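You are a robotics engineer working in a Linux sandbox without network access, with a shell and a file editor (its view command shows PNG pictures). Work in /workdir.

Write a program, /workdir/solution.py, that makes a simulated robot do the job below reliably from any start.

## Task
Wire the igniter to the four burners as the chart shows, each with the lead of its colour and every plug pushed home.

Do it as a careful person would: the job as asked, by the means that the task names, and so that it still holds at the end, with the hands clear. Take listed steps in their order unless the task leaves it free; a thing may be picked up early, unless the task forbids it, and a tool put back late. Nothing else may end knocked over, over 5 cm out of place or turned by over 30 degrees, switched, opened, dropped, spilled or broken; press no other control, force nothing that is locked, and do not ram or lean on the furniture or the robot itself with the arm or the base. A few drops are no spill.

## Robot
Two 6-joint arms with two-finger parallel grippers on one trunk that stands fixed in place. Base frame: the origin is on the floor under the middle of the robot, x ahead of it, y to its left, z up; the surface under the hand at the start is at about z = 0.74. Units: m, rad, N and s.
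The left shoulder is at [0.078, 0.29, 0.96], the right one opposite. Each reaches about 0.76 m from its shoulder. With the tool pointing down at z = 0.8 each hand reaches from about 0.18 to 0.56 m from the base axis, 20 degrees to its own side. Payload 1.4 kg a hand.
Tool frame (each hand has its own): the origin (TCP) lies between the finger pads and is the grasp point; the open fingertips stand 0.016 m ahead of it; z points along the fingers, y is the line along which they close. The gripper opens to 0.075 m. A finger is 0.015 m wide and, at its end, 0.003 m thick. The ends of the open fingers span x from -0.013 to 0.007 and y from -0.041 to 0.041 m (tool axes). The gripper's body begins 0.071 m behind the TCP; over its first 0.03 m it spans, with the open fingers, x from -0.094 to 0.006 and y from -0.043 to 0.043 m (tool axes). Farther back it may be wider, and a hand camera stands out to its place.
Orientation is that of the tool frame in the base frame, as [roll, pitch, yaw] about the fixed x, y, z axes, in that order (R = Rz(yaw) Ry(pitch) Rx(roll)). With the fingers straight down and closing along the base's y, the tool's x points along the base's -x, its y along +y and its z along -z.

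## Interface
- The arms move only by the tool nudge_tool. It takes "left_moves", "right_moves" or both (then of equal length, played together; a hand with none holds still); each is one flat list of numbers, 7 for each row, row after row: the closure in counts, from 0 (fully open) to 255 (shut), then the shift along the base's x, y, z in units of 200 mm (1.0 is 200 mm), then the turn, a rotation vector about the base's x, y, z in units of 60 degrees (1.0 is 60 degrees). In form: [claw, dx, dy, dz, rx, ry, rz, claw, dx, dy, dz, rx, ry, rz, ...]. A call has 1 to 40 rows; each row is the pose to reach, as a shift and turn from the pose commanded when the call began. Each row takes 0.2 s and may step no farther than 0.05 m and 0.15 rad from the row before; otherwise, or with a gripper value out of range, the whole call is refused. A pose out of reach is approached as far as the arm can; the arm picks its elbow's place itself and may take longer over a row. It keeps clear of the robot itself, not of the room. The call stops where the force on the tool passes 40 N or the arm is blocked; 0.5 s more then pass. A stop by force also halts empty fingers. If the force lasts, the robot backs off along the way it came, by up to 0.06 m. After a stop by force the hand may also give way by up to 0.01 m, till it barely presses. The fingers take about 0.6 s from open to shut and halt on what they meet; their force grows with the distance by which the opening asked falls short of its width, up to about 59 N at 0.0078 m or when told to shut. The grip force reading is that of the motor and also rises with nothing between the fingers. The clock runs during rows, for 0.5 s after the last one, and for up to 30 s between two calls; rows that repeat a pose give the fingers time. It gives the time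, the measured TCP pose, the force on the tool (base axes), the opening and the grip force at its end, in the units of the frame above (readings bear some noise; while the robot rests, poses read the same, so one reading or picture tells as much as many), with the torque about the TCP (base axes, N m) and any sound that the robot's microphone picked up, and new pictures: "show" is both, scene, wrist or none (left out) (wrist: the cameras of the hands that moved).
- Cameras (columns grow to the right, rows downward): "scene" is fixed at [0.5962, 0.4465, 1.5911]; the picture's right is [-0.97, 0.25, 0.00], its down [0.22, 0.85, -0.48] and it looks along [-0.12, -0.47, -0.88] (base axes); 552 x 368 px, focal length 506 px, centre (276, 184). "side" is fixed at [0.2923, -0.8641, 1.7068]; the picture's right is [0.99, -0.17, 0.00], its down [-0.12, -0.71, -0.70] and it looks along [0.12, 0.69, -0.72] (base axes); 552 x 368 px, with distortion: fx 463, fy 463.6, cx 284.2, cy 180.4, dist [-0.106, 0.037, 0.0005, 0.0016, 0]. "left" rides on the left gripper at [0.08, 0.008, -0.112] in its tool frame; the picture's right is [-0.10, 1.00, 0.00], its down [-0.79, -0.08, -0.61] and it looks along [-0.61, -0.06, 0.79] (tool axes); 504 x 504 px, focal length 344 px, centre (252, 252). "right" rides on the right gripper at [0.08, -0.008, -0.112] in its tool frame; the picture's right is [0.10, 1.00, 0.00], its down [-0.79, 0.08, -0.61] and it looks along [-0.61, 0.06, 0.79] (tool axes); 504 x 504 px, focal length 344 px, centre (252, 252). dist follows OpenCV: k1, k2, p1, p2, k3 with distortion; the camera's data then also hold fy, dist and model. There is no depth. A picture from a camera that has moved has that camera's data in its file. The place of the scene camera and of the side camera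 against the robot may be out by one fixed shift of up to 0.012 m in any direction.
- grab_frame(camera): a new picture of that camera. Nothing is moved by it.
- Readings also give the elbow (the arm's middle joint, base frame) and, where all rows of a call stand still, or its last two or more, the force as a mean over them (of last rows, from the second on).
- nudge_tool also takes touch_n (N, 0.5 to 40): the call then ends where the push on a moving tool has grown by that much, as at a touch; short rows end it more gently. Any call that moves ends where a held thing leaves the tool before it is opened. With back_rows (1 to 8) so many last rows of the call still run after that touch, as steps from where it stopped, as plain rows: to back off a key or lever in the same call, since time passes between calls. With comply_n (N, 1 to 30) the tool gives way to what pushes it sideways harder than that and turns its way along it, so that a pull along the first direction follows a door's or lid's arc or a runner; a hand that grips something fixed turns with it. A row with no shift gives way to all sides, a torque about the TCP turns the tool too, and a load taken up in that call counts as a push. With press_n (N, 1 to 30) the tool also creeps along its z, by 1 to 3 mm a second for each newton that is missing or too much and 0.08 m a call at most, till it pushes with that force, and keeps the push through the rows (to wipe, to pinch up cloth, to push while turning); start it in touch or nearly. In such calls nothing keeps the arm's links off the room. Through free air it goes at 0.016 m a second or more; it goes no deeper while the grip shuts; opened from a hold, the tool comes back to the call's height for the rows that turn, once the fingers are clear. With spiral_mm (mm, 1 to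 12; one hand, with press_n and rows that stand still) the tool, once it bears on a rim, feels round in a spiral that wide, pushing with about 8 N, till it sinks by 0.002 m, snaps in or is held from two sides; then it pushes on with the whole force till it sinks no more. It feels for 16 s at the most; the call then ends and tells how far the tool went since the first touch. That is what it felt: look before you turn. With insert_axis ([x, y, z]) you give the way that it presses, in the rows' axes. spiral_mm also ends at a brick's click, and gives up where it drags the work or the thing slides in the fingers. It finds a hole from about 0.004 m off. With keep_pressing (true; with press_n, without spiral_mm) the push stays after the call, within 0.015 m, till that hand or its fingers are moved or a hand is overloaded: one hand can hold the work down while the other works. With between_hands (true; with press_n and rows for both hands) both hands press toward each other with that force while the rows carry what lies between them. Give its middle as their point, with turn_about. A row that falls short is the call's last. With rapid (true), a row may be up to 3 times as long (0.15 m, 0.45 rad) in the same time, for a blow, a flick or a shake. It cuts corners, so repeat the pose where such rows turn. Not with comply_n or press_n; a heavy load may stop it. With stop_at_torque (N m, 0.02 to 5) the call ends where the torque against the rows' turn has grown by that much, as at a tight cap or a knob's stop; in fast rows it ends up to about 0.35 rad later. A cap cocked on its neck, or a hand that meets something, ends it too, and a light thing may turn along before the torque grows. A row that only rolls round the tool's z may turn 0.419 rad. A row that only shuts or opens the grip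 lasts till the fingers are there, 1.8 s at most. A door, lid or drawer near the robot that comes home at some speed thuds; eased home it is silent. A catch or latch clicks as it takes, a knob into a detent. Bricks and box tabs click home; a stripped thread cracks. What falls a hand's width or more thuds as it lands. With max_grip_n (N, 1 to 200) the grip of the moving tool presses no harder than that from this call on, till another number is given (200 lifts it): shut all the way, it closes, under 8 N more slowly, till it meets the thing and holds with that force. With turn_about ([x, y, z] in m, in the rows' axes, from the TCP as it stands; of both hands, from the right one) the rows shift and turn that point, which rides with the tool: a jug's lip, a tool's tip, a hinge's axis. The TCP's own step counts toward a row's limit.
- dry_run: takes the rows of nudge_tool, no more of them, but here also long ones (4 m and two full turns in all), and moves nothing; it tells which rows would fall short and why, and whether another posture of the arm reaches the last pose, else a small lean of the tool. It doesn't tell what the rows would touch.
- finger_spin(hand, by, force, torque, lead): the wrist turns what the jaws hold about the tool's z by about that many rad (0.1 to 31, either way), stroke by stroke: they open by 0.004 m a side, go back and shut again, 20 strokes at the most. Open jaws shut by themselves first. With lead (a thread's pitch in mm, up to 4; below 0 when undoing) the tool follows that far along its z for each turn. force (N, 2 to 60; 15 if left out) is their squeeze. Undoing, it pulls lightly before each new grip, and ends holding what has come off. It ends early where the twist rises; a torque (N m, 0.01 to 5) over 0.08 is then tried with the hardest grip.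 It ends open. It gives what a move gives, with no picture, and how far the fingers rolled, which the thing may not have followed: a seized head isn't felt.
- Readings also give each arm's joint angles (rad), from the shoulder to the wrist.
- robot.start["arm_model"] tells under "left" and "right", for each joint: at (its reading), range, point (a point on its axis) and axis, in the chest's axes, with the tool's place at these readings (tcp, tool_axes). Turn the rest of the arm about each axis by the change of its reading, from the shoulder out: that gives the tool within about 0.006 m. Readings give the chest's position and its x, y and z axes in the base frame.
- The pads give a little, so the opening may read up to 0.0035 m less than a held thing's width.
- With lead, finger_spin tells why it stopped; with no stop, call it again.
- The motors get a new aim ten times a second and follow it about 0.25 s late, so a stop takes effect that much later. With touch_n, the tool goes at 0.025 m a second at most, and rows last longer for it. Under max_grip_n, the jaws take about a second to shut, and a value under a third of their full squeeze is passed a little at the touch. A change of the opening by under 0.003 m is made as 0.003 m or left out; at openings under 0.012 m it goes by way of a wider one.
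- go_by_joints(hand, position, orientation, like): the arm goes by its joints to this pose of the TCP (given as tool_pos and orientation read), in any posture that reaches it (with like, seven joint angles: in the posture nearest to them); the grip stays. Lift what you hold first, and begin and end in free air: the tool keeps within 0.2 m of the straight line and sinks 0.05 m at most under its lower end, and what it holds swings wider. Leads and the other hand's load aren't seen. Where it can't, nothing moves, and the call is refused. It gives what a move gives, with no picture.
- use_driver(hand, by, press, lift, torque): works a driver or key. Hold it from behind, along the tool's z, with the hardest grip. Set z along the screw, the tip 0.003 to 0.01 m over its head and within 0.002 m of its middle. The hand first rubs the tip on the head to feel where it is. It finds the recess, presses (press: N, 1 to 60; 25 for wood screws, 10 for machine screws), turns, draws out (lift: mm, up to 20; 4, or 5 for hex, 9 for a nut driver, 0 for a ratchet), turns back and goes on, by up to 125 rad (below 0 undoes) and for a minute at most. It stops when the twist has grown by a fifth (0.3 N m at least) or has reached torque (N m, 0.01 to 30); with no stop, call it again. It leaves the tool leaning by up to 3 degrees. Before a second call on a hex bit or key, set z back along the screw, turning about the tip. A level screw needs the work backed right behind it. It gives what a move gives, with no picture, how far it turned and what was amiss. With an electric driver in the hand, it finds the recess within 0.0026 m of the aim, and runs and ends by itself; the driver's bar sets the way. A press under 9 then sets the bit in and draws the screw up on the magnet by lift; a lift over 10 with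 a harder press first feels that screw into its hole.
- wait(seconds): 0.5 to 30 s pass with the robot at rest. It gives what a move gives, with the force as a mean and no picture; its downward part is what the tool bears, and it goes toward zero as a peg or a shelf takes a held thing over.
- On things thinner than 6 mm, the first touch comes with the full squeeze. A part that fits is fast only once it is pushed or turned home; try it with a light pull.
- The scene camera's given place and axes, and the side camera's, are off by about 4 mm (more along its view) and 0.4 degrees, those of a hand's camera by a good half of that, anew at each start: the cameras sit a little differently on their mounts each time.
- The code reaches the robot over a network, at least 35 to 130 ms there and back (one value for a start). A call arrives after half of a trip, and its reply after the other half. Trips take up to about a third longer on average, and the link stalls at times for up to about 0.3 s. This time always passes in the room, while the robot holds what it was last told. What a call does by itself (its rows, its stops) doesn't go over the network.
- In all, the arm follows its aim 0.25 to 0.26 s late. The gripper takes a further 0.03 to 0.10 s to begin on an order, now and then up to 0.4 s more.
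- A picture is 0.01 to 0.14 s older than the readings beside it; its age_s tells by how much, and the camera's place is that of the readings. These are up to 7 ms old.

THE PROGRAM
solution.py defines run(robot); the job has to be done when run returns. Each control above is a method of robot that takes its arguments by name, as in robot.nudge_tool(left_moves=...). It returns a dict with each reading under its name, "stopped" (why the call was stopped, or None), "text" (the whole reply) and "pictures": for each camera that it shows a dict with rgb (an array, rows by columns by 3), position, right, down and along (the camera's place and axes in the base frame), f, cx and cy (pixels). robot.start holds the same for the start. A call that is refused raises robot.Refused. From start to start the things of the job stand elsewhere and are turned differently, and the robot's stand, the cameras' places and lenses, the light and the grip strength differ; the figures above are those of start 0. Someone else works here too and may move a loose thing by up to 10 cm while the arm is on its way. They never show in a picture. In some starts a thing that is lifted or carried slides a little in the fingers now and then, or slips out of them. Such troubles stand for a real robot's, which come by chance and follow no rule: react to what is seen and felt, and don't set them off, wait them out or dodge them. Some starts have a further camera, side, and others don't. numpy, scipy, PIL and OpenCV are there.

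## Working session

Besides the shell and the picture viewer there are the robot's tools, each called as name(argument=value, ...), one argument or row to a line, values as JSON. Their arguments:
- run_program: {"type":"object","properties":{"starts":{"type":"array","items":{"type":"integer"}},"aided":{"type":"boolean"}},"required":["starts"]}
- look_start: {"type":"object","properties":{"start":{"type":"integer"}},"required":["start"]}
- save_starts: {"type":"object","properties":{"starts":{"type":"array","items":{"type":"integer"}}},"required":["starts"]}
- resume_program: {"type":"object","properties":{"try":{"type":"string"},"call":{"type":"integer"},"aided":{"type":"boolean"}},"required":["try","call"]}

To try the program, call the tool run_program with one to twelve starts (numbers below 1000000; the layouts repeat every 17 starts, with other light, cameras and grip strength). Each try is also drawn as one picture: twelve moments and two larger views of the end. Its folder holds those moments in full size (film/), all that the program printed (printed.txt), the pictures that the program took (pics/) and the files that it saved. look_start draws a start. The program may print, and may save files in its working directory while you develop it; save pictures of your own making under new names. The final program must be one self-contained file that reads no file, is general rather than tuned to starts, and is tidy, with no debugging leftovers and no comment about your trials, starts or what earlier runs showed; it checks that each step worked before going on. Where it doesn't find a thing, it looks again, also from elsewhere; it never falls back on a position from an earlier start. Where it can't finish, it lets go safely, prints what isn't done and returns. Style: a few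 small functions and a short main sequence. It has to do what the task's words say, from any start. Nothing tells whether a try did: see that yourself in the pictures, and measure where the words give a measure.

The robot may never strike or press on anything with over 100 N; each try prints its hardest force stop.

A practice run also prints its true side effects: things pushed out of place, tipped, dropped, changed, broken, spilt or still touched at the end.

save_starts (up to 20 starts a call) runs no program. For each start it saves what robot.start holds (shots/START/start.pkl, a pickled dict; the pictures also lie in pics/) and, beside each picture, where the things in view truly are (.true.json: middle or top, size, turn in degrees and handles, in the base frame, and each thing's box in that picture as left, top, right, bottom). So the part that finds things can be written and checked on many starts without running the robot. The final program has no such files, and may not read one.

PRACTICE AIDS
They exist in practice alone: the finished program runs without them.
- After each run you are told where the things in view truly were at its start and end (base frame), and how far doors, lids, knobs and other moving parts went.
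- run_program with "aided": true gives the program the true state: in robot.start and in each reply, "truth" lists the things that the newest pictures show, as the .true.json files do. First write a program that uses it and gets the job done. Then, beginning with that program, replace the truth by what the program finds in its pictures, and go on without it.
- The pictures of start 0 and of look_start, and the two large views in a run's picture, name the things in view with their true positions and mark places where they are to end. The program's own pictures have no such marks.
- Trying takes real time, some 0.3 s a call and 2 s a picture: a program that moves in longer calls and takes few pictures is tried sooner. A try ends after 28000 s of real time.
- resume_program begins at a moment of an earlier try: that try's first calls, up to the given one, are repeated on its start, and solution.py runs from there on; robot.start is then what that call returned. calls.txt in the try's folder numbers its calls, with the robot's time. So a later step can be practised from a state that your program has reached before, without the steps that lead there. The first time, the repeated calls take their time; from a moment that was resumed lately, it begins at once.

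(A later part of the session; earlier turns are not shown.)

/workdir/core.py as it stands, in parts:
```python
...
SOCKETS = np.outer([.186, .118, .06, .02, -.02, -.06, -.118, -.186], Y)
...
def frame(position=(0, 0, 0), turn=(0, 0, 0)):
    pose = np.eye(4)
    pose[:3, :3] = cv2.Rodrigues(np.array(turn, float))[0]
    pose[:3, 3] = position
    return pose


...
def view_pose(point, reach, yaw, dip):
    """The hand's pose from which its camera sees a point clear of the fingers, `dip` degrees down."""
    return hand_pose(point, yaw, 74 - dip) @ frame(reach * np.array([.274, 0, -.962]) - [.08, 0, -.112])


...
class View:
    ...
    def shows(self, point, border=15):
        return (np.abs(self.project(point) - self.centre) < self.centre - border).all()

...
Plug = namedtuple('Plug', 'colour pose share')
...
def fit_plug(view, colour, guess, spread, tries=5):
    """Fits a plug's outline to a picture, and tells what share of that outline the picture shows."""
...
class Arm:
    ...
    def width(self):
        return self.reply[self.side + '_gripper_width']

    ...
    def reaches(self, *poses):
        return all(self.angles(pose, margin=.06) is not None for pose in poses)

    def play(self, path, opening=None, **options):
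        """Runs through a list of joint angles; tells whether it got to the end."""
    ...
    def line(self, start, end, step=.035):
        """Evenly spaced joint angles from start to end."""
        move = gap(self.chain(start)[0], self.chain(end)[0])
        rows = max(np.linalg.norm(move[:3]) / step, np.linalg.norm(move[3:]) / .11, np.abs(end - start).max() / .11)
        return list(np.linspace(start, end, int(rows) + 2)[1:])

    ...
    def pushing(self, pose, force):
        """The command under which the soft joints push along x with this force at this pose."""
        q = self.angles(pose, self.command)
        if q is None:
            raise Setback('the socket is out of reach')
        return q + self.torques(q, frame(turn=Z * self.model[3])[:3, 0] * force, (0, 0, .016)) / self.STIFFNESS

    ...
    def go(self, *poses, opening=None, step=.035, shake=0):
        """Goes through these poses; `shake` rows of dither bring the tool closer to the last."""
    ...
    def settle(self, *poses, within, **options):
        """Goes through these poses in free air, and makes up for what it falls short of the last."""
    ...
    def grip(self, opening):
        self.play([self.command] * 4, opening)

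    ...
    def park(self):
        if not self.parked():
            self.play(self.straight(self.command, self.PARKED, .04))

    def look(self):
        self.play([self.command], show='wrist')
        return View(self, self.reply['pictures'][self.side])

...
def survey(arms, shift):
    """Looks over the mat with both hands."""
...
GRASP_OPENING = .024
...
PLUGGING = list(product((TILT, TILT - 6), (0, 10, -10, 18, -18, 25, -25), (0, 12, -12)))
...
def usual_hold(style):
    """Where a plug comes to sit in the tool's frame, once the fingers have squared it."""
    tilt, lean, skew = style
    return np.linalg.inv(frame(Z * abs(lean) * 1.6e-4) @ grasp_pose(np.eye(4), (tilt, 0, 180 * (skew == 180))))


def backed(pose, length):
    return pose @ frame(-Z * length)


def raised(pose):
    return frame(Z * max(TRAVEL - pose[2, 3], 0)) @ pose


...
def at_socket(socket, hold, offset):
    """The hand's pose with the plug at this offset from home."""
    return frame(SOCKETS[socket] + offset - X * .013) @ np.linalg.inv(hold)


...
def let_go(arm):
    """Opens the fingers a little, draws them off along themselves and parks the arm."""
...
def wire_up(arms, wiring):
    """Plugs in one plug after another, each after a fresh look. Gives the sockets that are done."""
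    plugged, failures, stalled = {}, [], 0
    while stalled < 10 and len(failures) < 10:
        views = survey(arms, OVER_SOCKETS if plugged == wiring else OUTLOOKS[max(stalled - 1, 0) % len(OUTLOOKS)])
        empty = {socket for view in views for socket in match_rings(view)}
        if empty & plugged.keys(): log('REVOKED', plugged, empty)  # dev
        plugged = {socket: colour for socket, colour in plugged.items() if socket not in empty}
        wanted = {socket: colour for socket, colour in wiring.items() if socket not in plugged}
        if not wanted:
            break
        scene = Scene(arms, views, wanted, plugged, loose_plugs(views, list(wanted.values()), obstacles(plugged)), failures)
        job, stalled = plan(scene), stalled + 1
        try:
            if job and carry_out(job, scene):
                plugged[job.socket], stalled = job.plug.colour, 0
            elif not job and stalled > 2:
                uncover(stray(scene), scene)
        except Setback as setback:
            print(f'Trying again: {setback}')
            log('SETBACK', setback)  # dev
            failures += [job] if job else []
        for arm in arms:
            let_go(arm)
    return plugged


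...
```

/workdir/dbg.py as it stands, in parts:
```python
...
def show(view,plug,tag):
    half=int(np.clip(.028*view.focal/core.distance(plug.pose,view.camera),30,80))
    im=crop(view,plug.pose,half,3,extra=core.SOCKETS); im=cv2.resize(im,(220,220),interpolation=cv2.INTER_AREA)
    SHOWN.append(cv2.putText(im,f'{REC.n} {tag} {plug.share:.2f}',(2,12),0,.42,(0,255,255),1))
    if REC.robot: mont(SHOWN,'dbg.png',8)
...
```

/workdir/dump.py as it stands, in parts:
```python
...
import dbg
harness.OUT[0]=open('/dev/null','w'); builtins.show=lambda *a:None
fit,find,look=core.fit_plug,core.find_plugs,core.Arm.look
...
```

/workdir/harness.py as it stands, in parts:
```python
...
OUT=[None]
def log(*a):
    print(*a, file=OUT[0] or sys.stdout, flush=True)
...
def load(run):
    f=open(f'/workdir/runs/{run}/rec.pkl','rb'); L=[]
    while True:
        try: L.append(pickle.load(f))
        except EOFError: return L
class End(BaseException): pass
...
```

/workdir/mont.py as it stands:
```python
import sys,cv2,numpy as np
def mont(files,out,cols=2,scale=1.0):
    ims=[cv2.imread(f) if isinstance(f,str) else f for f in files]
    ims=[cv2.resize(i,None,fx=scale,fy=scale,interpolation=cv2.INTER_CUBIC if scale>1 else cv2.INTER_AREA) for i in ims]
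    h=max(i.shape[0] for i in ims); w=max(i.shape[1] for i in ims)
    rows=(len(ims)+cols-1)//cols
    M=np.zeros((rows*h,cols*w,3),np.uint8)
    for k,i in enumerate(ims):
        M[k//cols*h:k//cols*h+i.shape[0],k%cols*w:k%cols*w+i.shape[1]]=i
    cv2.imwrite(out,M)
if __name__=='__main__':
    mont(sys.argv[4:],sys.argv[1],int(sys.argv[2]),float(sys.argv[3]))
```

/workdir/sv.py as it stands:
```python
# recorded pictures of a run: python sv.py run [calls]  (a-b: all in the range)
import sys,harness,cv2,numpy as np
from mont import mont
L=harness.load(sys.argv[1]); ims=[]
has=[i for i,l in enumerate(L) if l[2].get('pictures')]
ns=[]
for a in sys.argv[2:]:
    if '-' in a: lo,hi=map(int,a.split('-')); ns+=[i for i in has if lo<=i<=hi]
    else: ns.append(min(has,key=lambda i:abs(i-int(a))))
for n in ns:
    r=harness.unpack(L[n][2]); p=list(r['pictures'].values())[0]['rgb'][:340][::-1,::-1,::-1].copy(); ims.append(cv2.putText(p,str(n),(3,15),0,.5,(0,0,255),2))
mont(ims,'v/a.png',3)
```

View /workdir/runs/027_start67/dbg.png

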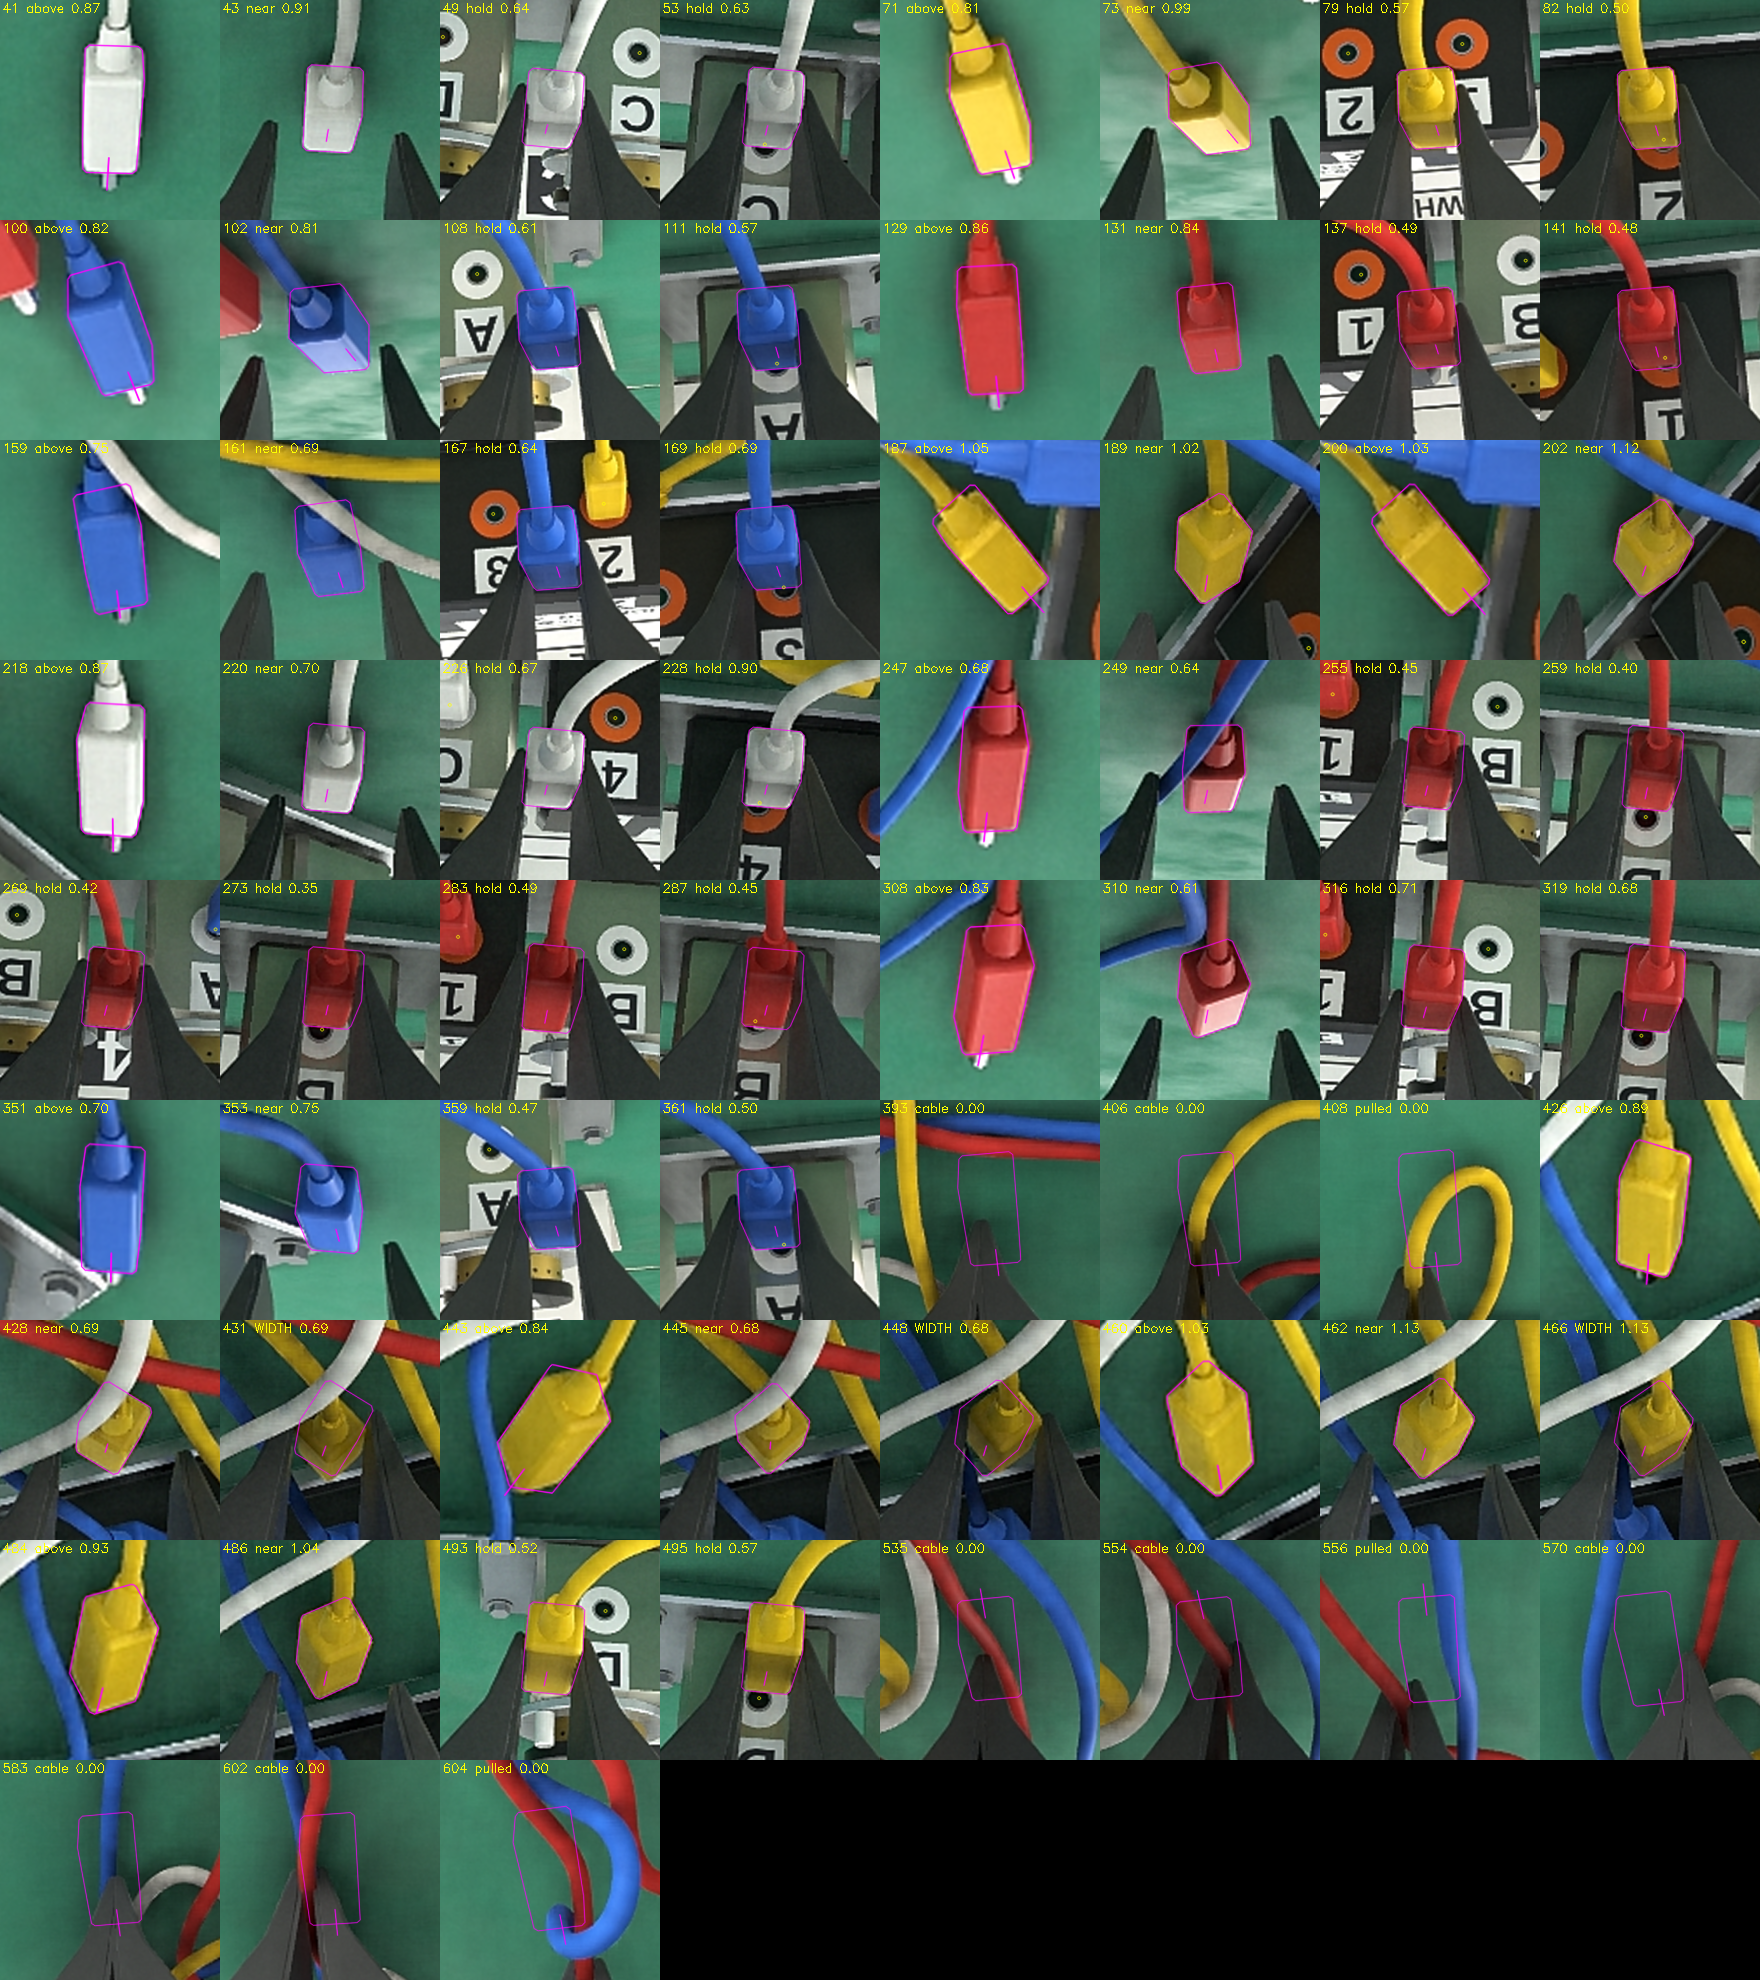

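```bash
cd /workdir; export OMP_NUM_THREADS=1; sed -n '/^survey 349/,$p' runs/027_start67/log.txt | grep "survey\|JOB\|SETBACK\|PULL\|pop\|width\|REVOKED\|off" | cut -c1-150 | sed -n 5,70p; grep options runs/027_start67/log.txt | head -8; cat t17.py
```

```text
survey 377 y(-34,-21,-43) 0.67 
survey 383 y(-34,-21,-43) 0.68 
survey 389 y(-34,-22,-44) 0.74 
  PULL left (-122.0,49.7,-33.0|y-21 p0 r0) (-190.0,93.8,-33.0|y-21 p0 r0) (10, 0, 0)
  width 0.0
SETBACK the fingers did not close on the cable alone
survey 402 y(-32,-22,-40) 0.59 
  PULL left (-182.0,-2.0,-33.0|y-19 p0 r0) (-190.0,51.7,-33.0|y-19 p0 r0) (10, 0, 0)
  width 0.0019
survey 417 y(-45,-10,-150) 0.31 
SETBACK no part of its cable is free
survey 423 y(-44,-12,-29) 0.77 
JOB right yellow (-43.5,-11.8,-32.1|y-29 p-3 r17) (41, 10, 0) 7
  off [-4.1  1.8  1.2  2.4 14.6 11.2]
  width 0.017
SETBACK the fingers did not close on the plug alone
survey 441 y(-37,-14,-16) 0.35 
JOB right yellow (-37.1,-14.3,-32.0|y-16 p-1 r-1) (41, 0, 12) 7
  off [-3.4  4.1  2.6  7.8  7.6 12.6]
  width 0.017
SETBACK the fingers did not close on the plug alone
survey 458 y(-42,-7,-29) 0.70 
JOB right yellow (-42.2,-7.3,-28.2|y-29 p1 r0) (41, 18, 0) 7
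  off [-2.2  1.7  5.3 -3.1  7.8  7.4]
  off2 [-0.4  1.7  3.   5.4  3.4  9.7]
  width 0.0165
SETBACK the fingers did not close on the plug alone
survey 476  MISSING
SETBACK no part of its cable is free
survey 482 y(-39,-13,-14) 0.70 
JOB right yellow (-39.3,-13.0,-31.2|y-14 p-2 r-19) (41, 10, 0) 7
  off [-1.1  0.3  4.3  1.3  3.6  4.7]
  off2 [0.8 0.9 0.7 3.4 1.6 3.9]
  width 0.0118
  [490] t=1271.5 heard: pop
REVOKED {6: 'white', 3: 'yellow', 2: 'red', 4: 'blue', 5: 'white', 1: 'red', 0: 'blue', 7: 'yellow'} {4}
survey 512  MISSING
survey 518  MISSING
survey 524  MISSING
SETBACK no part of its cable is free
survey 530  MISSING
  PULL left (-98.0,37.8,-33.0|y-125 p0 r0) (-70.0,95.4,-33.0|y-125 p0 r0) (25, 0, 180)
  width 0.0
SETBACK the fingers did not close on the cable alone
survey 544  MISSING
SETBACK no part of its cable is free
survey 550  MISSING
  PULL left (-98.0,37.8,-33.0|y-124 p0 r0) (-70.0,99.5,-33.0|y-124 p0 r0) (25, 0, 180)
  width 0.0022
survey 565  MISSING
  PULL left (-118.0,33.8,-33.0|y-96 p0 r0) (-111.1,99.1,-33.0|y-96 p0 r0) (10, 0, 0)
  width 0.0
SETBACK the fingers did not close on the cable alone
survey 579  MISSING
  PULL left (-126.0,21.9,-33.0|y-96 p0 r0) (-120.6,76.6,-33.0|y-96 p0 r0) (10, 0, 0)
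  width 0.0
SETBACK the fingers did not close on the cable alone
survey 592  MISSING
SETBACK no part of its cable is free
survey 598  MISSING
  PULL left (-110.0,49.7,-33.0|y-114 p0 r0) (-76.1,124.5,-33.0|y-114 p0 r0) (10, 0, 0)
  width 0.0027
  options w-6:0.17 y+3:0.22 b+0:0.42 r-2:0.43 b+4:1.07 b-4:1.17 r+2:1.33
  options y+3:0.22 b+0:0.42 r-2:0.44 w+5:1.04 b+4:1.07 b-4:1.16 r+2:1.50
  options b+0:0.41 r-2:0.44 w+5:0.83 b+4:1.07 b-4:1.16 r+2:1.50 r+1:1.68
  options r-2:0.19 b-4:0.44 r+2:1.73 w+5:1.82 y-7:1.84 r+1:1.85 r-1:1.99
  options b-4:0.77 y-7:1.08 r+1:1.23 w+5:1.76 w+None:3.08 y-None:3.08 r+None:3.23
  options y-7:0.04 y-None:0.04 w+5:1.07 r+1:1.14 w+None:3.07 r+None:3.20
  options y-7:0.74 y-None:0.74 w+5:1.07 r+1:1.16 w+None:3.07 r+None:3.20
  options y-7:0.16 w+5:1.07 r+1:1.14 w+None:3.07 y-None:3.16 r+None:3.18
# plan views of the surveys of runs
from dbg import *
from core import *
import sys,re
def planimg(views,step=.002):
    ims=[]
    for v in views:
        im=v.rectify(v.rgb[...,::-1],np.array([-.11,0,TABLE+.004]),-Y*step,-X*step,(int(.36/step),int(.13/step))); ims.append(im)
    h=ims[0].shape[1]//2
    return np.uint8(np.concatenate([ims[0][:,:h],ims[1][:,h:]],1))
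if __name__=='__main__':
    out=[]
    for s in sys.argv[2:]:
        D=[d for d in pickle.load(open(f'cache/v{sys.argv[1]}_start{s}.pkl','rb')) if d['tag']=='survey']
        for d in D: d['rgb']=cv2.imdecode(d['picture']['rgb'],cv2.IMREAD_UNCHANGED)
        row=[]
        for a,b in zip(D[::2],D[1::2]):
            row.append(cv2.putText(planimg([asview(a),asview(b)]),f"{s} {b['n']}",(2,12),0,.42,(0,0,255),1))
        out+=(row+[row[-1]*0]*8)[:8]
    mont(out,'v/a.png',4)
```

```bash
cd /workdir; export OMP_NUM_THREADS=1; python sv.py 027_start67 35 94 123 153 181 241 249 255 281 301 333 336
```

```text
(no output)
```

View /workdir/v/a.png

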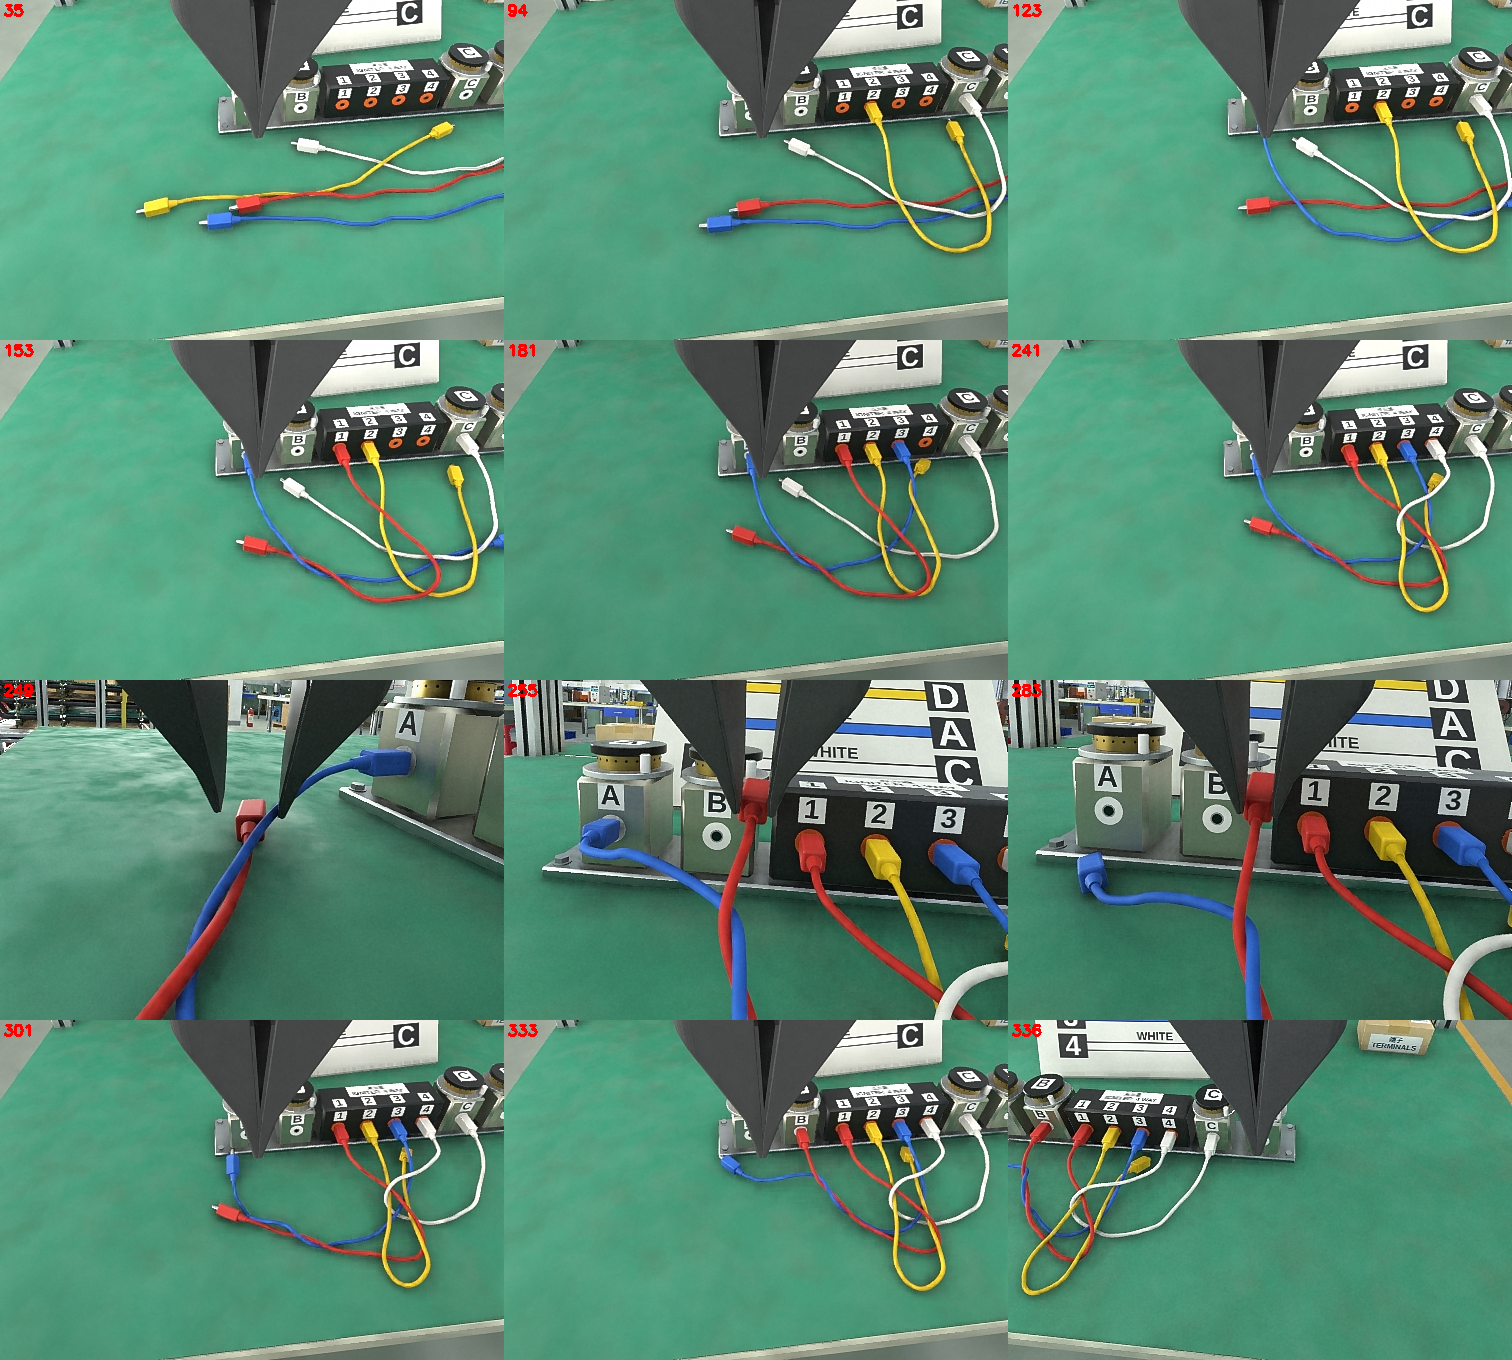

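```bash
cd /workdir; export OMP_NUM_THREADS=1; cat > t23.py <<'E'
# history of the true x of plugged plugs
import sys,harness,numpy as np
for run in sys.argv[1:]:
    L=harness.load(run); H={}
    for n,(name,k,r) in enumerate(L):
        for t in r.get('truth') or []:
            c=np.array(t['centre'])*1e3
            if t['name'].endswith('plug') and abs(c[2]-776)<3 and min(abs(c[0]-467),abs(c[0]-517))<5 and r.get('pictures'):
                key=(t['name'][0],int(round(c[1]/10))); h=H.setdefault(key,[]); v=round(c[0]-(467 if c[0]<490 else 517),1)
                if not h or h[-1][1]!=v: h.append((n,v))
    print(run); [print('  ',k,' '.join(f'{n}:{v:g}' for n,v in h)) for k,h in H.items()]
    print('  heard',[(n,r['heard']) for n,(a,k,r) in enumerate(L) if r.get('heard')])
E
python t23.py 027_start63 027_start65; for s in 63 65; do sed -n '/^survey/,$p' runs/027_start$s/log.txt | grep "JOB\|SETBACK\|PULL\|push\|width\|REVOKED\|COVERED\|light" | cut -c1-110 | awk '/^JOB/{printf "\n%s",$0;next}{gsub(/\(.*/,"");printf " |%s",$0}' | sed 's/  */ /g'; echo; done
```

```text
027_start63
   ('r', 11) 61:-1
   ('b', 3) 102:0
   ('y', 7) 130:0
   ('y', -14) 159:0
   ('w', -7) 187:0
   ('r', 17) 215:0 223:-1 275:-2
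   ('b', 24) 257:-2
   ('w', -1) 305:0
  heard [(54, 'snap'), (95, 'snap'), (123, 'snap'), (152, 'snap'), (180, 'snap'), (208, 'snap'), (250, 'snap'), (298, 'snap')]
027_start65
   ('r', 2) 63:0 131:-2
   ('r', -4) 91:0
   ('w', -22) 119:0
   ('w', -16) 165:-1
   ('b', 9) 194:0
   ('y', -8) 239:0
   ('b', -12) 281:0
   ('y', -29) 309:0
  heard [(56, 'snap'), (84, 'snap'), (112, 'snap'), (158, 'snap'), (187, 'snap'), (232, 'snap'), (274, 'snap'), (302, 'snap')]

JOB right red (-13.3,-276.6,-28.7|y-88 p1 r3) (41, 18, 12) 2 | width 0.0118 | light -4.3 | push 20 0.5 snap | push -6 0.7 snap | push 12 -0.3 snap
JOB right white (-74.8,141.4,-29.7|y91 p-1 r-2) (41, -10, 0) 5 |SETBACK the plug is no longer there
JOB left blue (-131.4,-285.2,-29.1|y-88 p-0 r5) (41, 10, 0) 4 | width 0.0118 | light -2.0 | push 20 2.8 snap | push -6 2.7 snap | push 12 2.6 snap
JOB right yellow (-181.1,185.8,-29.6|y92 p1 r-1) (41, 0, 0) 3 | width 0.0118 | light -1.6 | push 20 2.8 snap | push -6 4.2 snap | push 12 2.6 snap
JOB right yellow (-169.8,-221.5,-30.1|y-65 p-2 r2) (41, 0, 0) 7 | width 0.0118 | light -3.4 | push 20 1.8 snap | push -6 1.6 snap | push 12 1.6 snap
JOB left white (-61.6,-251.9,-29.0|y-89 p1 r2) (41, 10, 0) 6 | width 0.0118 | light -3.2 | push 20 1.5 snap | push -6 1.5 snap | push 12 1.5 snap
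JOB left red (-37.2,139.0,-28.7|y59 p1 r-2) (41, 0, 0) 1 | width 0.012 | light -3.0 | push 20 2.2 snap | push -6 2.1 snap | push 12 2.2 snap
JOB right white (-72.5,146.3,-28.3|y72 p1 r-5) (41, 0, 0) 5 |SETBACK the plug is no longer there
JOB left blue (-159.0,146.0,-29.2|y58 p0 r-6) (41, 0, 0) 0 | width 0.012 | light -0.7 | push 20 5.4 snap | push -6 4.2 snap | push 12 4.4 snap
JOB left white (-71.6,146.1,-30.6|y63 p-2 r1) (41, 10, 0) 5 | width 0.0013 |SETBACK the fingers did not close on the plug alone
JOB left white (-92.1,168.0,-29.3|y75 p-2 r-3) (41, 0, 0) 5 | width 0.0118 | light -1.6 | push 20 3.9 snap | push -6 3.5 snap | push 12 3.3 snap

JOB right red (-132.4,279.1,-30.0|y92 p-1 r-1) (41, 0, 0) 1 | width 0.0118 | light -2.3 | push 20 2.4 snap | push -6 2.1 snap | push 12 3.2 snap
JOB left red (-95.5,-122.3,-29.2|y-74 p3 r6) (41, 0, 0) 2 | width 0.012 | light -3.5 | push 20 1.2 snap | push -6 2.1 snap | push 12 2.5 snap
JOB right white (-30.7,-235.2,-28.3|y-87 p3 r3) (41, 18, 0) 6 | width 0.0118 | light -3.3 | push 20 2.2 snap | push -6 2.1 snap | push 12 2.3 snap
JOB right white (-67.8,142.7,-28.9|y57 p3 r3) (41, 0, 0) 5 | width 0.0 |SETBACK the fingers did not close on the plug alone
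JOB right white (-71.2,182.4,-30.2|y63 p-2 r2) (41, 0, 0) 5 | width 0.012 | light -4.0 | push 20 0.6 snap | push -6 1.4 snap | push 12 0.6 snap
JOB right blue (-51.3,297.7,-30.0|y65 p-3 r-4) (41, 0, 0) 0 | width 0.0119 | light -1.4 | push 20 3.8 snap | push -6 2.8 snap | push 12 2.5 snap
JOB left blue (-142.4,-72.9,-29.4|y-108 p-1 r16) (35, 0, 0) 4 | width 0.012 |SETBACK a pose is out of reach
JOB right yellow (-160.3,190.4,-30.2|y78 p-3 r-0) (41, 0, 0) 3 | width 0.0119 | light -2.5 | push 20 3.5 snap | push -6 2.9 snap | push 12 2.7 snap
JOB left blue (-152.5,-96.4,-29.8|y-106 p-1 r3) (41, 0, 0) 4 | width 0.0122 | light -4.9 | push 20 -5.7 | push 24 -5.9 | push 28 -5.7 | light -2.6 | push 20 2.3 snap | push -6 2.5 snap | push 12 3.7 snap
JOB right yellow (-206.9,-216.0,-29.7|y-91 p-2 r1) (41, 0, 12) 7 | width 0.0118 | light -4.1 | push 20 1.3 snap | push -6 1.1 snap | push 12 1.4 snap
```

```bash
cd /workdir; export OMP_NUM_THREADS=1; python t23.py $(ls runs | grep "^027\|^022") | grep -v "heard\| [0-9]*:0$" | awk '/^0/{printf "\n%s",$0;next}{printf " %s",$0}' | sed 's/  */ /g' | cut -c1-260; python - <<'E'
import harness
L=harness.load('027_start63')
r=L[305][2]; print([t for t in r['truth'] if 'red' in t['name']][:3])
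E
```

```text
022_start46 ('r', 11) 63:-1 ('w', -7) 120:-1 ('b', 3) 179:-1 ('b', 24) 207:-1 ('y', -14) 253:-1
022_start47 ('b', 24) 115:-1 ('w', -7) 144:-1 ('b', 3) 172:-1
022_start48 ('w', -22) 134:-1
022_start49 ('r', 2) 59:-1 ('w', -22) 100:-1 ('b', -12) 185:0 201:-1 ('b', 9) 242:-2 ('y', -29) 270:-1
022_start50 ('y', -19) 65:0 135:-1 ('r', 12) 208:-1 ('b', 19) 237:-1
022_start51 ('w', -6) 65:-1 ('y', -19) 124:-1 ('r', 12) 195:-1 ('b', 19) 224:-3 ('b', -2) 252:-1 ('y', 2) 280:-1
022_start52 ('b', 19) 110:0 299:-1 ('y', -19) 282:0 382:-1 ('b', 18) 296:-1 ('r', 12) 312:-1 ('r', 6) 356:-1 ('w', -12) 409:-1
022_start53 ('r', 22) 78:-1 ('w', -2) 119:-1 ('b', 29) 205:-1 ('r', 16) 234:-1
022_start54 ('b', 14) 92:-1 ('w', -11) 149:-1
022_start55 ('y', -24) 266:-1 ('b', 14) 379:-1
022_start56 ('r', 1) 63:0 77:-1 ('w', -17) 122:-2
022_start57 ('b', 14) 179:-3 ('y', -3) 207:-2 ('y', -24) 264:-1
027_start60
027_start61
027_start62 ('b', 29) 204:-1 ('r', 16) 233:-1
027_start63 ('r', 11) 61:-1 ('r', 17) 215:0 223:-1 275:-2 ('b', 24) 257:-2
027_start64 ('b', 24) 62:-1 ('r', 11) 175:-1
027_start65 ('r', 2) 63:0 131:-2 ('w', -16) 165:-1
027_start66 ('r', -4) 115:0 158:-1 ('r', 2) 174:-1
027_start67 ('b', 19) 123:-1 ('b', -2) 181:-1 472:-2 ('r', 12) 333:-1 ('y', -18) 556:0 604:-1
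027_start68 ('r', 6) 91:-1 ('b', 19) 120:-1 ('w', -12) 256:-1 ('y', -19) 284:-1
027_start69
027_start70 ('r', 16) 62:-1 ('b', 8) 146:-1 ('b', 29) 174:-1 ('w', -2) 260:-1
027_start71 ('b', -7) 153:-1
[{'name': 'red ignition lead', 'centre': [0.428, 0.106, 0.763], 'corners': [[0.37, 0.053, 0.745], [0.378, 0.047, 0.755], [0.494, 0.169, 0.775], [0.46, 0.177, 0.763]], 'top_z': 0.777}, {'name': 'red lead plug', 'centre': [0.515, 0.168, 0.776], 'size': [0.013, 0.013, 0.046], 'yaw': 89.0, 'tilt': 91, 'foot_top_z': [0.768, 0.783]}, {'name': 'red lead plug', 'centre': [0.516, 0.11, 0.776], 'size': [0.013, 0.013, 0.046], 'yaw': -90.0, 'tilt': 89, 'foot_top_z': [0.769, 0.783]}]
```

```bash
cd /workdir; cat > hand.py <<'E'
"""Development only: goes on with the present core from a moment of a run of an older one."""
import sys,importlib.util,builtins,numpy as np,inspect,harness,core,dbg
def run(robot,batch,name,call,then=None):
    spec=importlib.util.spec_from_file_location('oldcore',f'/workdir/old/core_{batch}.py'); old=importlib.util.module_from_spec(spec); spec.loader.exec_module(old)
    state={}; survey=old.survey; old.print=lambda *a:None
    def sv(arms,shift):
        if REC.n>=call:
            state.update(inspect.stack(0)[1].frame.f_locals); raise harness.End()
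        return survey(arms,shift)
    old.survey=sv; show=builtins.show; builtins.show=lambda *a:None
    def main(R):
        out=harness.OUT[0]; harness.OUT[0]=open('/dev/null','w')
        try: old.run(R)
        except harness.End: pass
        harness.OUT[0]=out; builtins.show=show
        arms=state['arms']; log('handover',R.n,state['plugged'])
        for a in arms:
            a.__class__=core.Arm; a.heard=''
            for v in a.sightings: v.__class__=core.View
        if then: return then(arms,state)
        pl=state['plugged']; src=inspect.getsource(core.wire_up).replace('plugged, failures, stalled = {},','plugged, failures, stalled = %r,'%{s:state['wiring'][s] for s in pl})
        exec(src,core.__dict__); log('RESULT',core.wire_up(arms,state['wiring']))
    harness.run(robot,main,resume=(name,call))
E
cat > solution.py <<'E'
import sys; sys.path.insert(0, '/workdir')
import hand
from core import *
def tr(): return [(t['name'][0],round(t['centre'][1]*1e3),round(t['centre'][0]*1e3)) for t in REC.last.get('truth',[]) if t['name'].endswith('plug')]
def then(arms,st):
    W=st['wiring']
    def looks():
        for arm in arms:
            for y,reach,dip in ((.09,.25,80),(0,.3,80),(.09,.25,68)):
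                pose=view_pose([-.013,y*arm.outward,0],reach,0,dip)
                if not arm.reaches(pose): log('unreach',y,reach,dip); continue
                arm.go(pose,opening=0); v=arm.look(); s=''
                for k in range(8):
                    if v.shows(SOCKETS[k]):
                        p=fit_plug(v,W[k],frame(SOCKETS[k]-X*.013),np.array([.003,.002,.0005,.3,.02,.04]),tries=2); s+=f' {k}:{p.pose[0,3]*1e3+13:.1f}/{p.share:.2f}'; show(v,p,str(k))
                log(arm.side,y,dip,s)
            arm.park()
    looks(); log(tr())
    arm=arms[0]; hold=usual_hold(PLUGGING[0])
    for socket in (1,0):
        home=at_socket(socket,hold,0)
        arm.go(raised(backed(home,.05)),opening=GRASP_OPENING); arm.settle(backed(home,.05),backed(home,.025),within=.002); arm.go(home,step=.012,shake=8); arm.grip(0)
        show(arm.look(),Plug('',home@hold,0),'grip'); log('grip',arm.width(),tr())
        for force in (-4,-6,12,20,-6,-8,20):
            arm.heard=''; peak=arm.pushing(home,force); arm.play(arm.line(arm.command,peak,.015)+[peak]); arm.look(); a=[t for t in tr() if abs(t[1]-50-SOCKETS[socket,1]*1e3)<9]
            arm.play(arm.line(peak,arm.pushing(home,0),.02)); arm.look(); log(force,'loaded',a,'after',[t for t in tr() if abs(t[1]-50-SOCKETS[socket,1]*1e3)<9],arm.heard)
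        let_go(arm)
    looks(); log(tr())
def run(robot): hand.run(robot,'027','027_start63',303,then)
E
tail -5 runs/027_start63/log.txt; python - <<'E'
import harness
L=harness.load('027_start63')
print([(n,list(k)[:2],'pic' if r.get('pictures') else '') for n,(a,k,r) in enumerate(L) if n>298])
E
```

```text
  [298] t=791.2 heard: snap
  push 20 3.9 snap
  push -6 3.5 snap
  push 12 3.3 snap
END calls 309 t 817.2 real 1757 cpu 101
[(299, ['left_moves'], ''), (300, ['left_moves'], ''), (301, ['left_moves'], ''), (302, ['left_moves'], ''), (303, ['left_moves'], ''), (304, ['left_moves'], ''), (305, ['left_moves', 'show'], 'pic'), (306, ['left_moves'], ''), (307, ['right_moves'], ''), (308, ['right_moves', 'show'], 'pic'), (309, ['right_moves'], '')]
```

resume_program(
  try="027_start63",
  call=303,
  aided=true,
)

```text
start 63: the program ran to its end; ended at 859 s after 16 calls; force stops 0; side effects: spark red lead a is still touched; picture: runs/028_start63/film.png
truly, at the start (base frame, m): red ignition lead middle [0.496, -0.03, 0.743]; red lead plug middle [0.492, 0.166, 0.746], turned 4.0 degrees; red lead plug middle [0.517, -0.226, 0.746], turned -176.0 degrees; yellow ignition lead middle [0.345, 0.038, 0.743]; yellow lead plug middle [0.348, 0.235, 0.746], turned 2.0 degrees; yellow lead plug middle [0.359, -0.158, 0.746], turned -178.0 degrees; blue ignition lead middle [0.383, -0.039, 0.743]; blue lead plug middle [0.382, 0.158, 0.746], turned 3.0 degrees; blue lead plug middle [0.399, -0.235, 0.746], turned -177.0 degrees; white ignition lead middle [0.453, -0.005, 0.743]; white lead plug middle [0.454, 0.192, 0.746], turned 2.0 degrees; white lead plug middle [0.468, -0.202, 0.746], turned -178.0 degrees
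truly, at the end (base frame, m): red ignition lead middle [0.428, 0.106, 0.763]; red lead plug middle [0.516, 0.168, 0.775], turned 90.0 degrees; red lead plug middle [0.516, 0.11, 0.776], turned -90.0 degrees; yellow ignition lead middle [0.423, -0.039, 0.76]; yellow lead plug middle [0.517, 0.07, 0.776], turned -89.0 degrees; yellow lead plug middle [0.517, -0.136, 0.776], turned -91.0 degrees; blue ignition lead middle [0.425, 0.119, 0.768]; blue lead plug middle [0.515, 0.236, 0.775], turned -90.0 degrees; blue lead plug middle [0.517, 0.03, 0.776], turned -90.0 degrees; white ignition lead middle [0.42, -0.017, 0.761]; white lead plug middle [0.517, -0.01, 0.776], turned -90.0 degrees; white lead plug middle [0.517, -0.068, 0.776], turned -90.0 degrees; wiring chart middle [0.787, 0.063, 0.873], turned -79.0 degrees
py", line 459, in play
    self.reply = self.robot.nudge_tool(**{self.side + '_moves': np.ravel(rows).tolist()}, **options)
                 ~~~~~~~~~~~~~~~~~~~~~^^^^^^^^^^^^^^^^^^^^^^^^^^^^^^^^^^^^^^^^^^^^^^^^^^^^^^^^^^^^^^
  File "/workdir/harness.py", line 40, in call
    try: r=getattr(s.robot,name)(**k)
           ~~~~~~~~~~~~~~~~~~~~~^^^^^
           ~~~~~~~~~~~~^^
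Refused: row 1 steps farther than a row can; nothing moved
```

```bash
cd /workdir; cut -c1-250 runs/028_start63/log.txt | head -24
```

```text
handover 303 {2: 'red', 4: 'blue', 3: 'yellow', 7: 'yellow', 6: 'white', 1: 'red', 0: 'blue', 5: 'white'}
unreach 0.09 0.25 80
unreach 0 0.3 80
unreach 0.09 0.25 68
unreach 0.09 0.25 80
unreach 0 0.3 80
unreach 0.09 0.25 68
[('r', 168, 515), ('r', 110, 516), ('y', 70, 517), ('y', -136, 517), ('b', 236, 515), ('b', 30, 517), ('w', -10, 517), ('w', -68, 517)]
grip 0.0118 [('r', 168, 515), ('r', 110, 516), ('y', 70, 517), ('y', -136, 517), ('b', 236, 515), ('b', 30, 517), ('w', -10, 517), ('w', -68, 517)]
-4 loaded [('r', 168, 515)] after [('r', 168, 515)] 
-6 loaded [('r', 168, 515)] after [('r', 168, 515)] 
  [317] t=857.8 stopped in row 9 (left hand): the arm was blocked; the commanded pose is now the measured one
REFUSED row 1 steps farther than a row can; nothing moved
Traceback (most recent call last):
  File "/workdir/harness.py", line 52, in run
    try: main(R)
         ~~~~^^^
  File "/workdir/hand.py", line 20, in main
    if then: return then(arms,state)
                    ~~~~^^^^^^^^^^^^
  File "solution.py", line 26, in then
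    arm.play(arm.line(peak,arm.pushing(home,0),.02)); arm.look(); log(force,'loaded',a,'after',[t for t in tr() if abs(t[1]-50-SOCKETS[socket,1]*1e3)<9],arm.heard)
    ~~~~~~~~^^^^^^^^^^^^^^^^^^^^^^^^^^^^^^^^^^^^^^^^
  File "/workdir/core.py", line 459, in play
```

View /workdir/runs/028_start63/dbg.png

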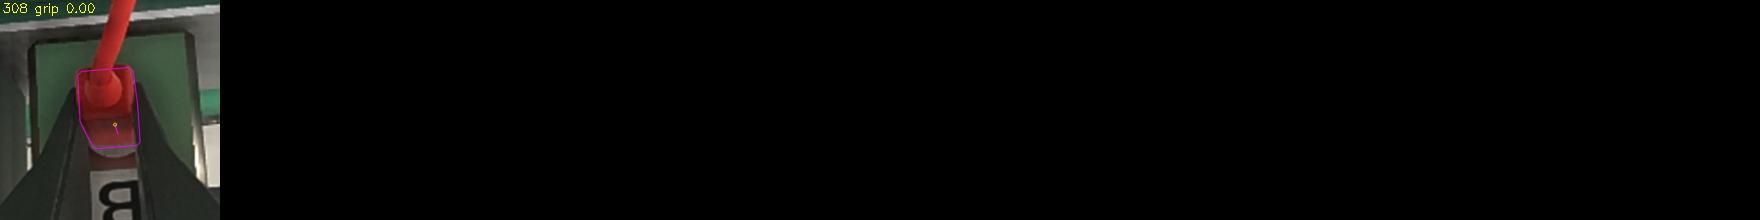

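```bash
cd /workdir; python - <<'E'
s=open('solution.py').read()
s=s.replace("((.09,.25,80),(0,.3,80),(.09,.25,68))","((.09,.25,60),(.09,.25,52),(.09,.2,45))")
a=s.index("            arm.heard=''"); b=s.index("        let_go(arm)")
s=s[:a]+"""            arm.heard=''; peak=arm.pushing(home,force); arm.play(arm.line(arm.command,peak,.015)+[peak]+arm.line(peak,arm.pushing(home,0),.02)); arm.look(); log(force,'after',[t for t in tr() if abs(t[1]-50-SOCKETS[socket,1]*1e3)<9],arm.heard)
"""+s[b:]
s=s.replace("(-4,-6,12,20,-6,-8,20)","(-6,12,20,-6,12,-9,20)")
open('solution.py','w').write(s)
E
```

```text
(no output)
```

resume_program(
  try="027_start63",
  call=303,
  aided=true,
)

```text
start 63: the program ran to its end; ended at 1004 s after 73 calls; force stops 0; side effects: none; picture: runs/029_start63/film.png
truly, at the start (base frame, m): red ignition lead middle [0.496, -0.03, 0.743]; red lead plug middle [0.492, 0.166, 0.746], turned 4.0 degrees; red lead plug middle [0.517, -0.226, 0.746], turned -176.0 degrees; yellow ignition lead middle [0.345, 0.038, 0.743]; yellow lead plug middle [0.348, 0.235, 0.746], turned 2.0 degrees; yellow lead plug middle [0.359, -0.158, 0.746], turned -178.0 degrees; blue ignition lead middle [0.383, -0.039, 0.743]; blue lead plug middle [0.382, 0.158, 0.746], turned 3.0 degrees; blue lead plug middle [0.399, -0.235, 0.746], turned -177.0 degrees; white ignition lead middle [0.453, -0.005, 0.743]; white lead plug middle [0.454, 0.192, 0.746], turned 2.0 degrees; white lead plug middle [0.468, -0.202, 0.746], turned -178.0 degrees
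truly, at the end (base frame, m): red ignition lead middle [0.428, 0.106, 0.763]; red lead plug middle [0.516, 0.168, 0.775], turned 90.0 degrees; red lead plug middle [0.516, 0.11, 0.776], turned -90.0 degrees; yellow ignition lead middle [0.423, -0.039, 0.76]; yellow lead plug middle [0.517, 0.07, 0.776], turned -89.0 degrees; yellow lead plug middle [0.517, -0.136, 0.776], turned -91.0 degrees; blue ignition lead middle [0.425, 0.12, 0.768]; blue lead plug middle [0.516, 0.236, 0.775], turned -90.0 degrees; blue lead plug middle [0.517, 0.03, 0.776], turned -90.0 degrees; white ignition lead middle [0.42, -0.017, 0.761]; white lead plug middle [0.517, -0.01, 0.776], turned -90.0 degrees; white lead plug middle [0.517, -0.068, 0.776], turned -90.0 degrees
```

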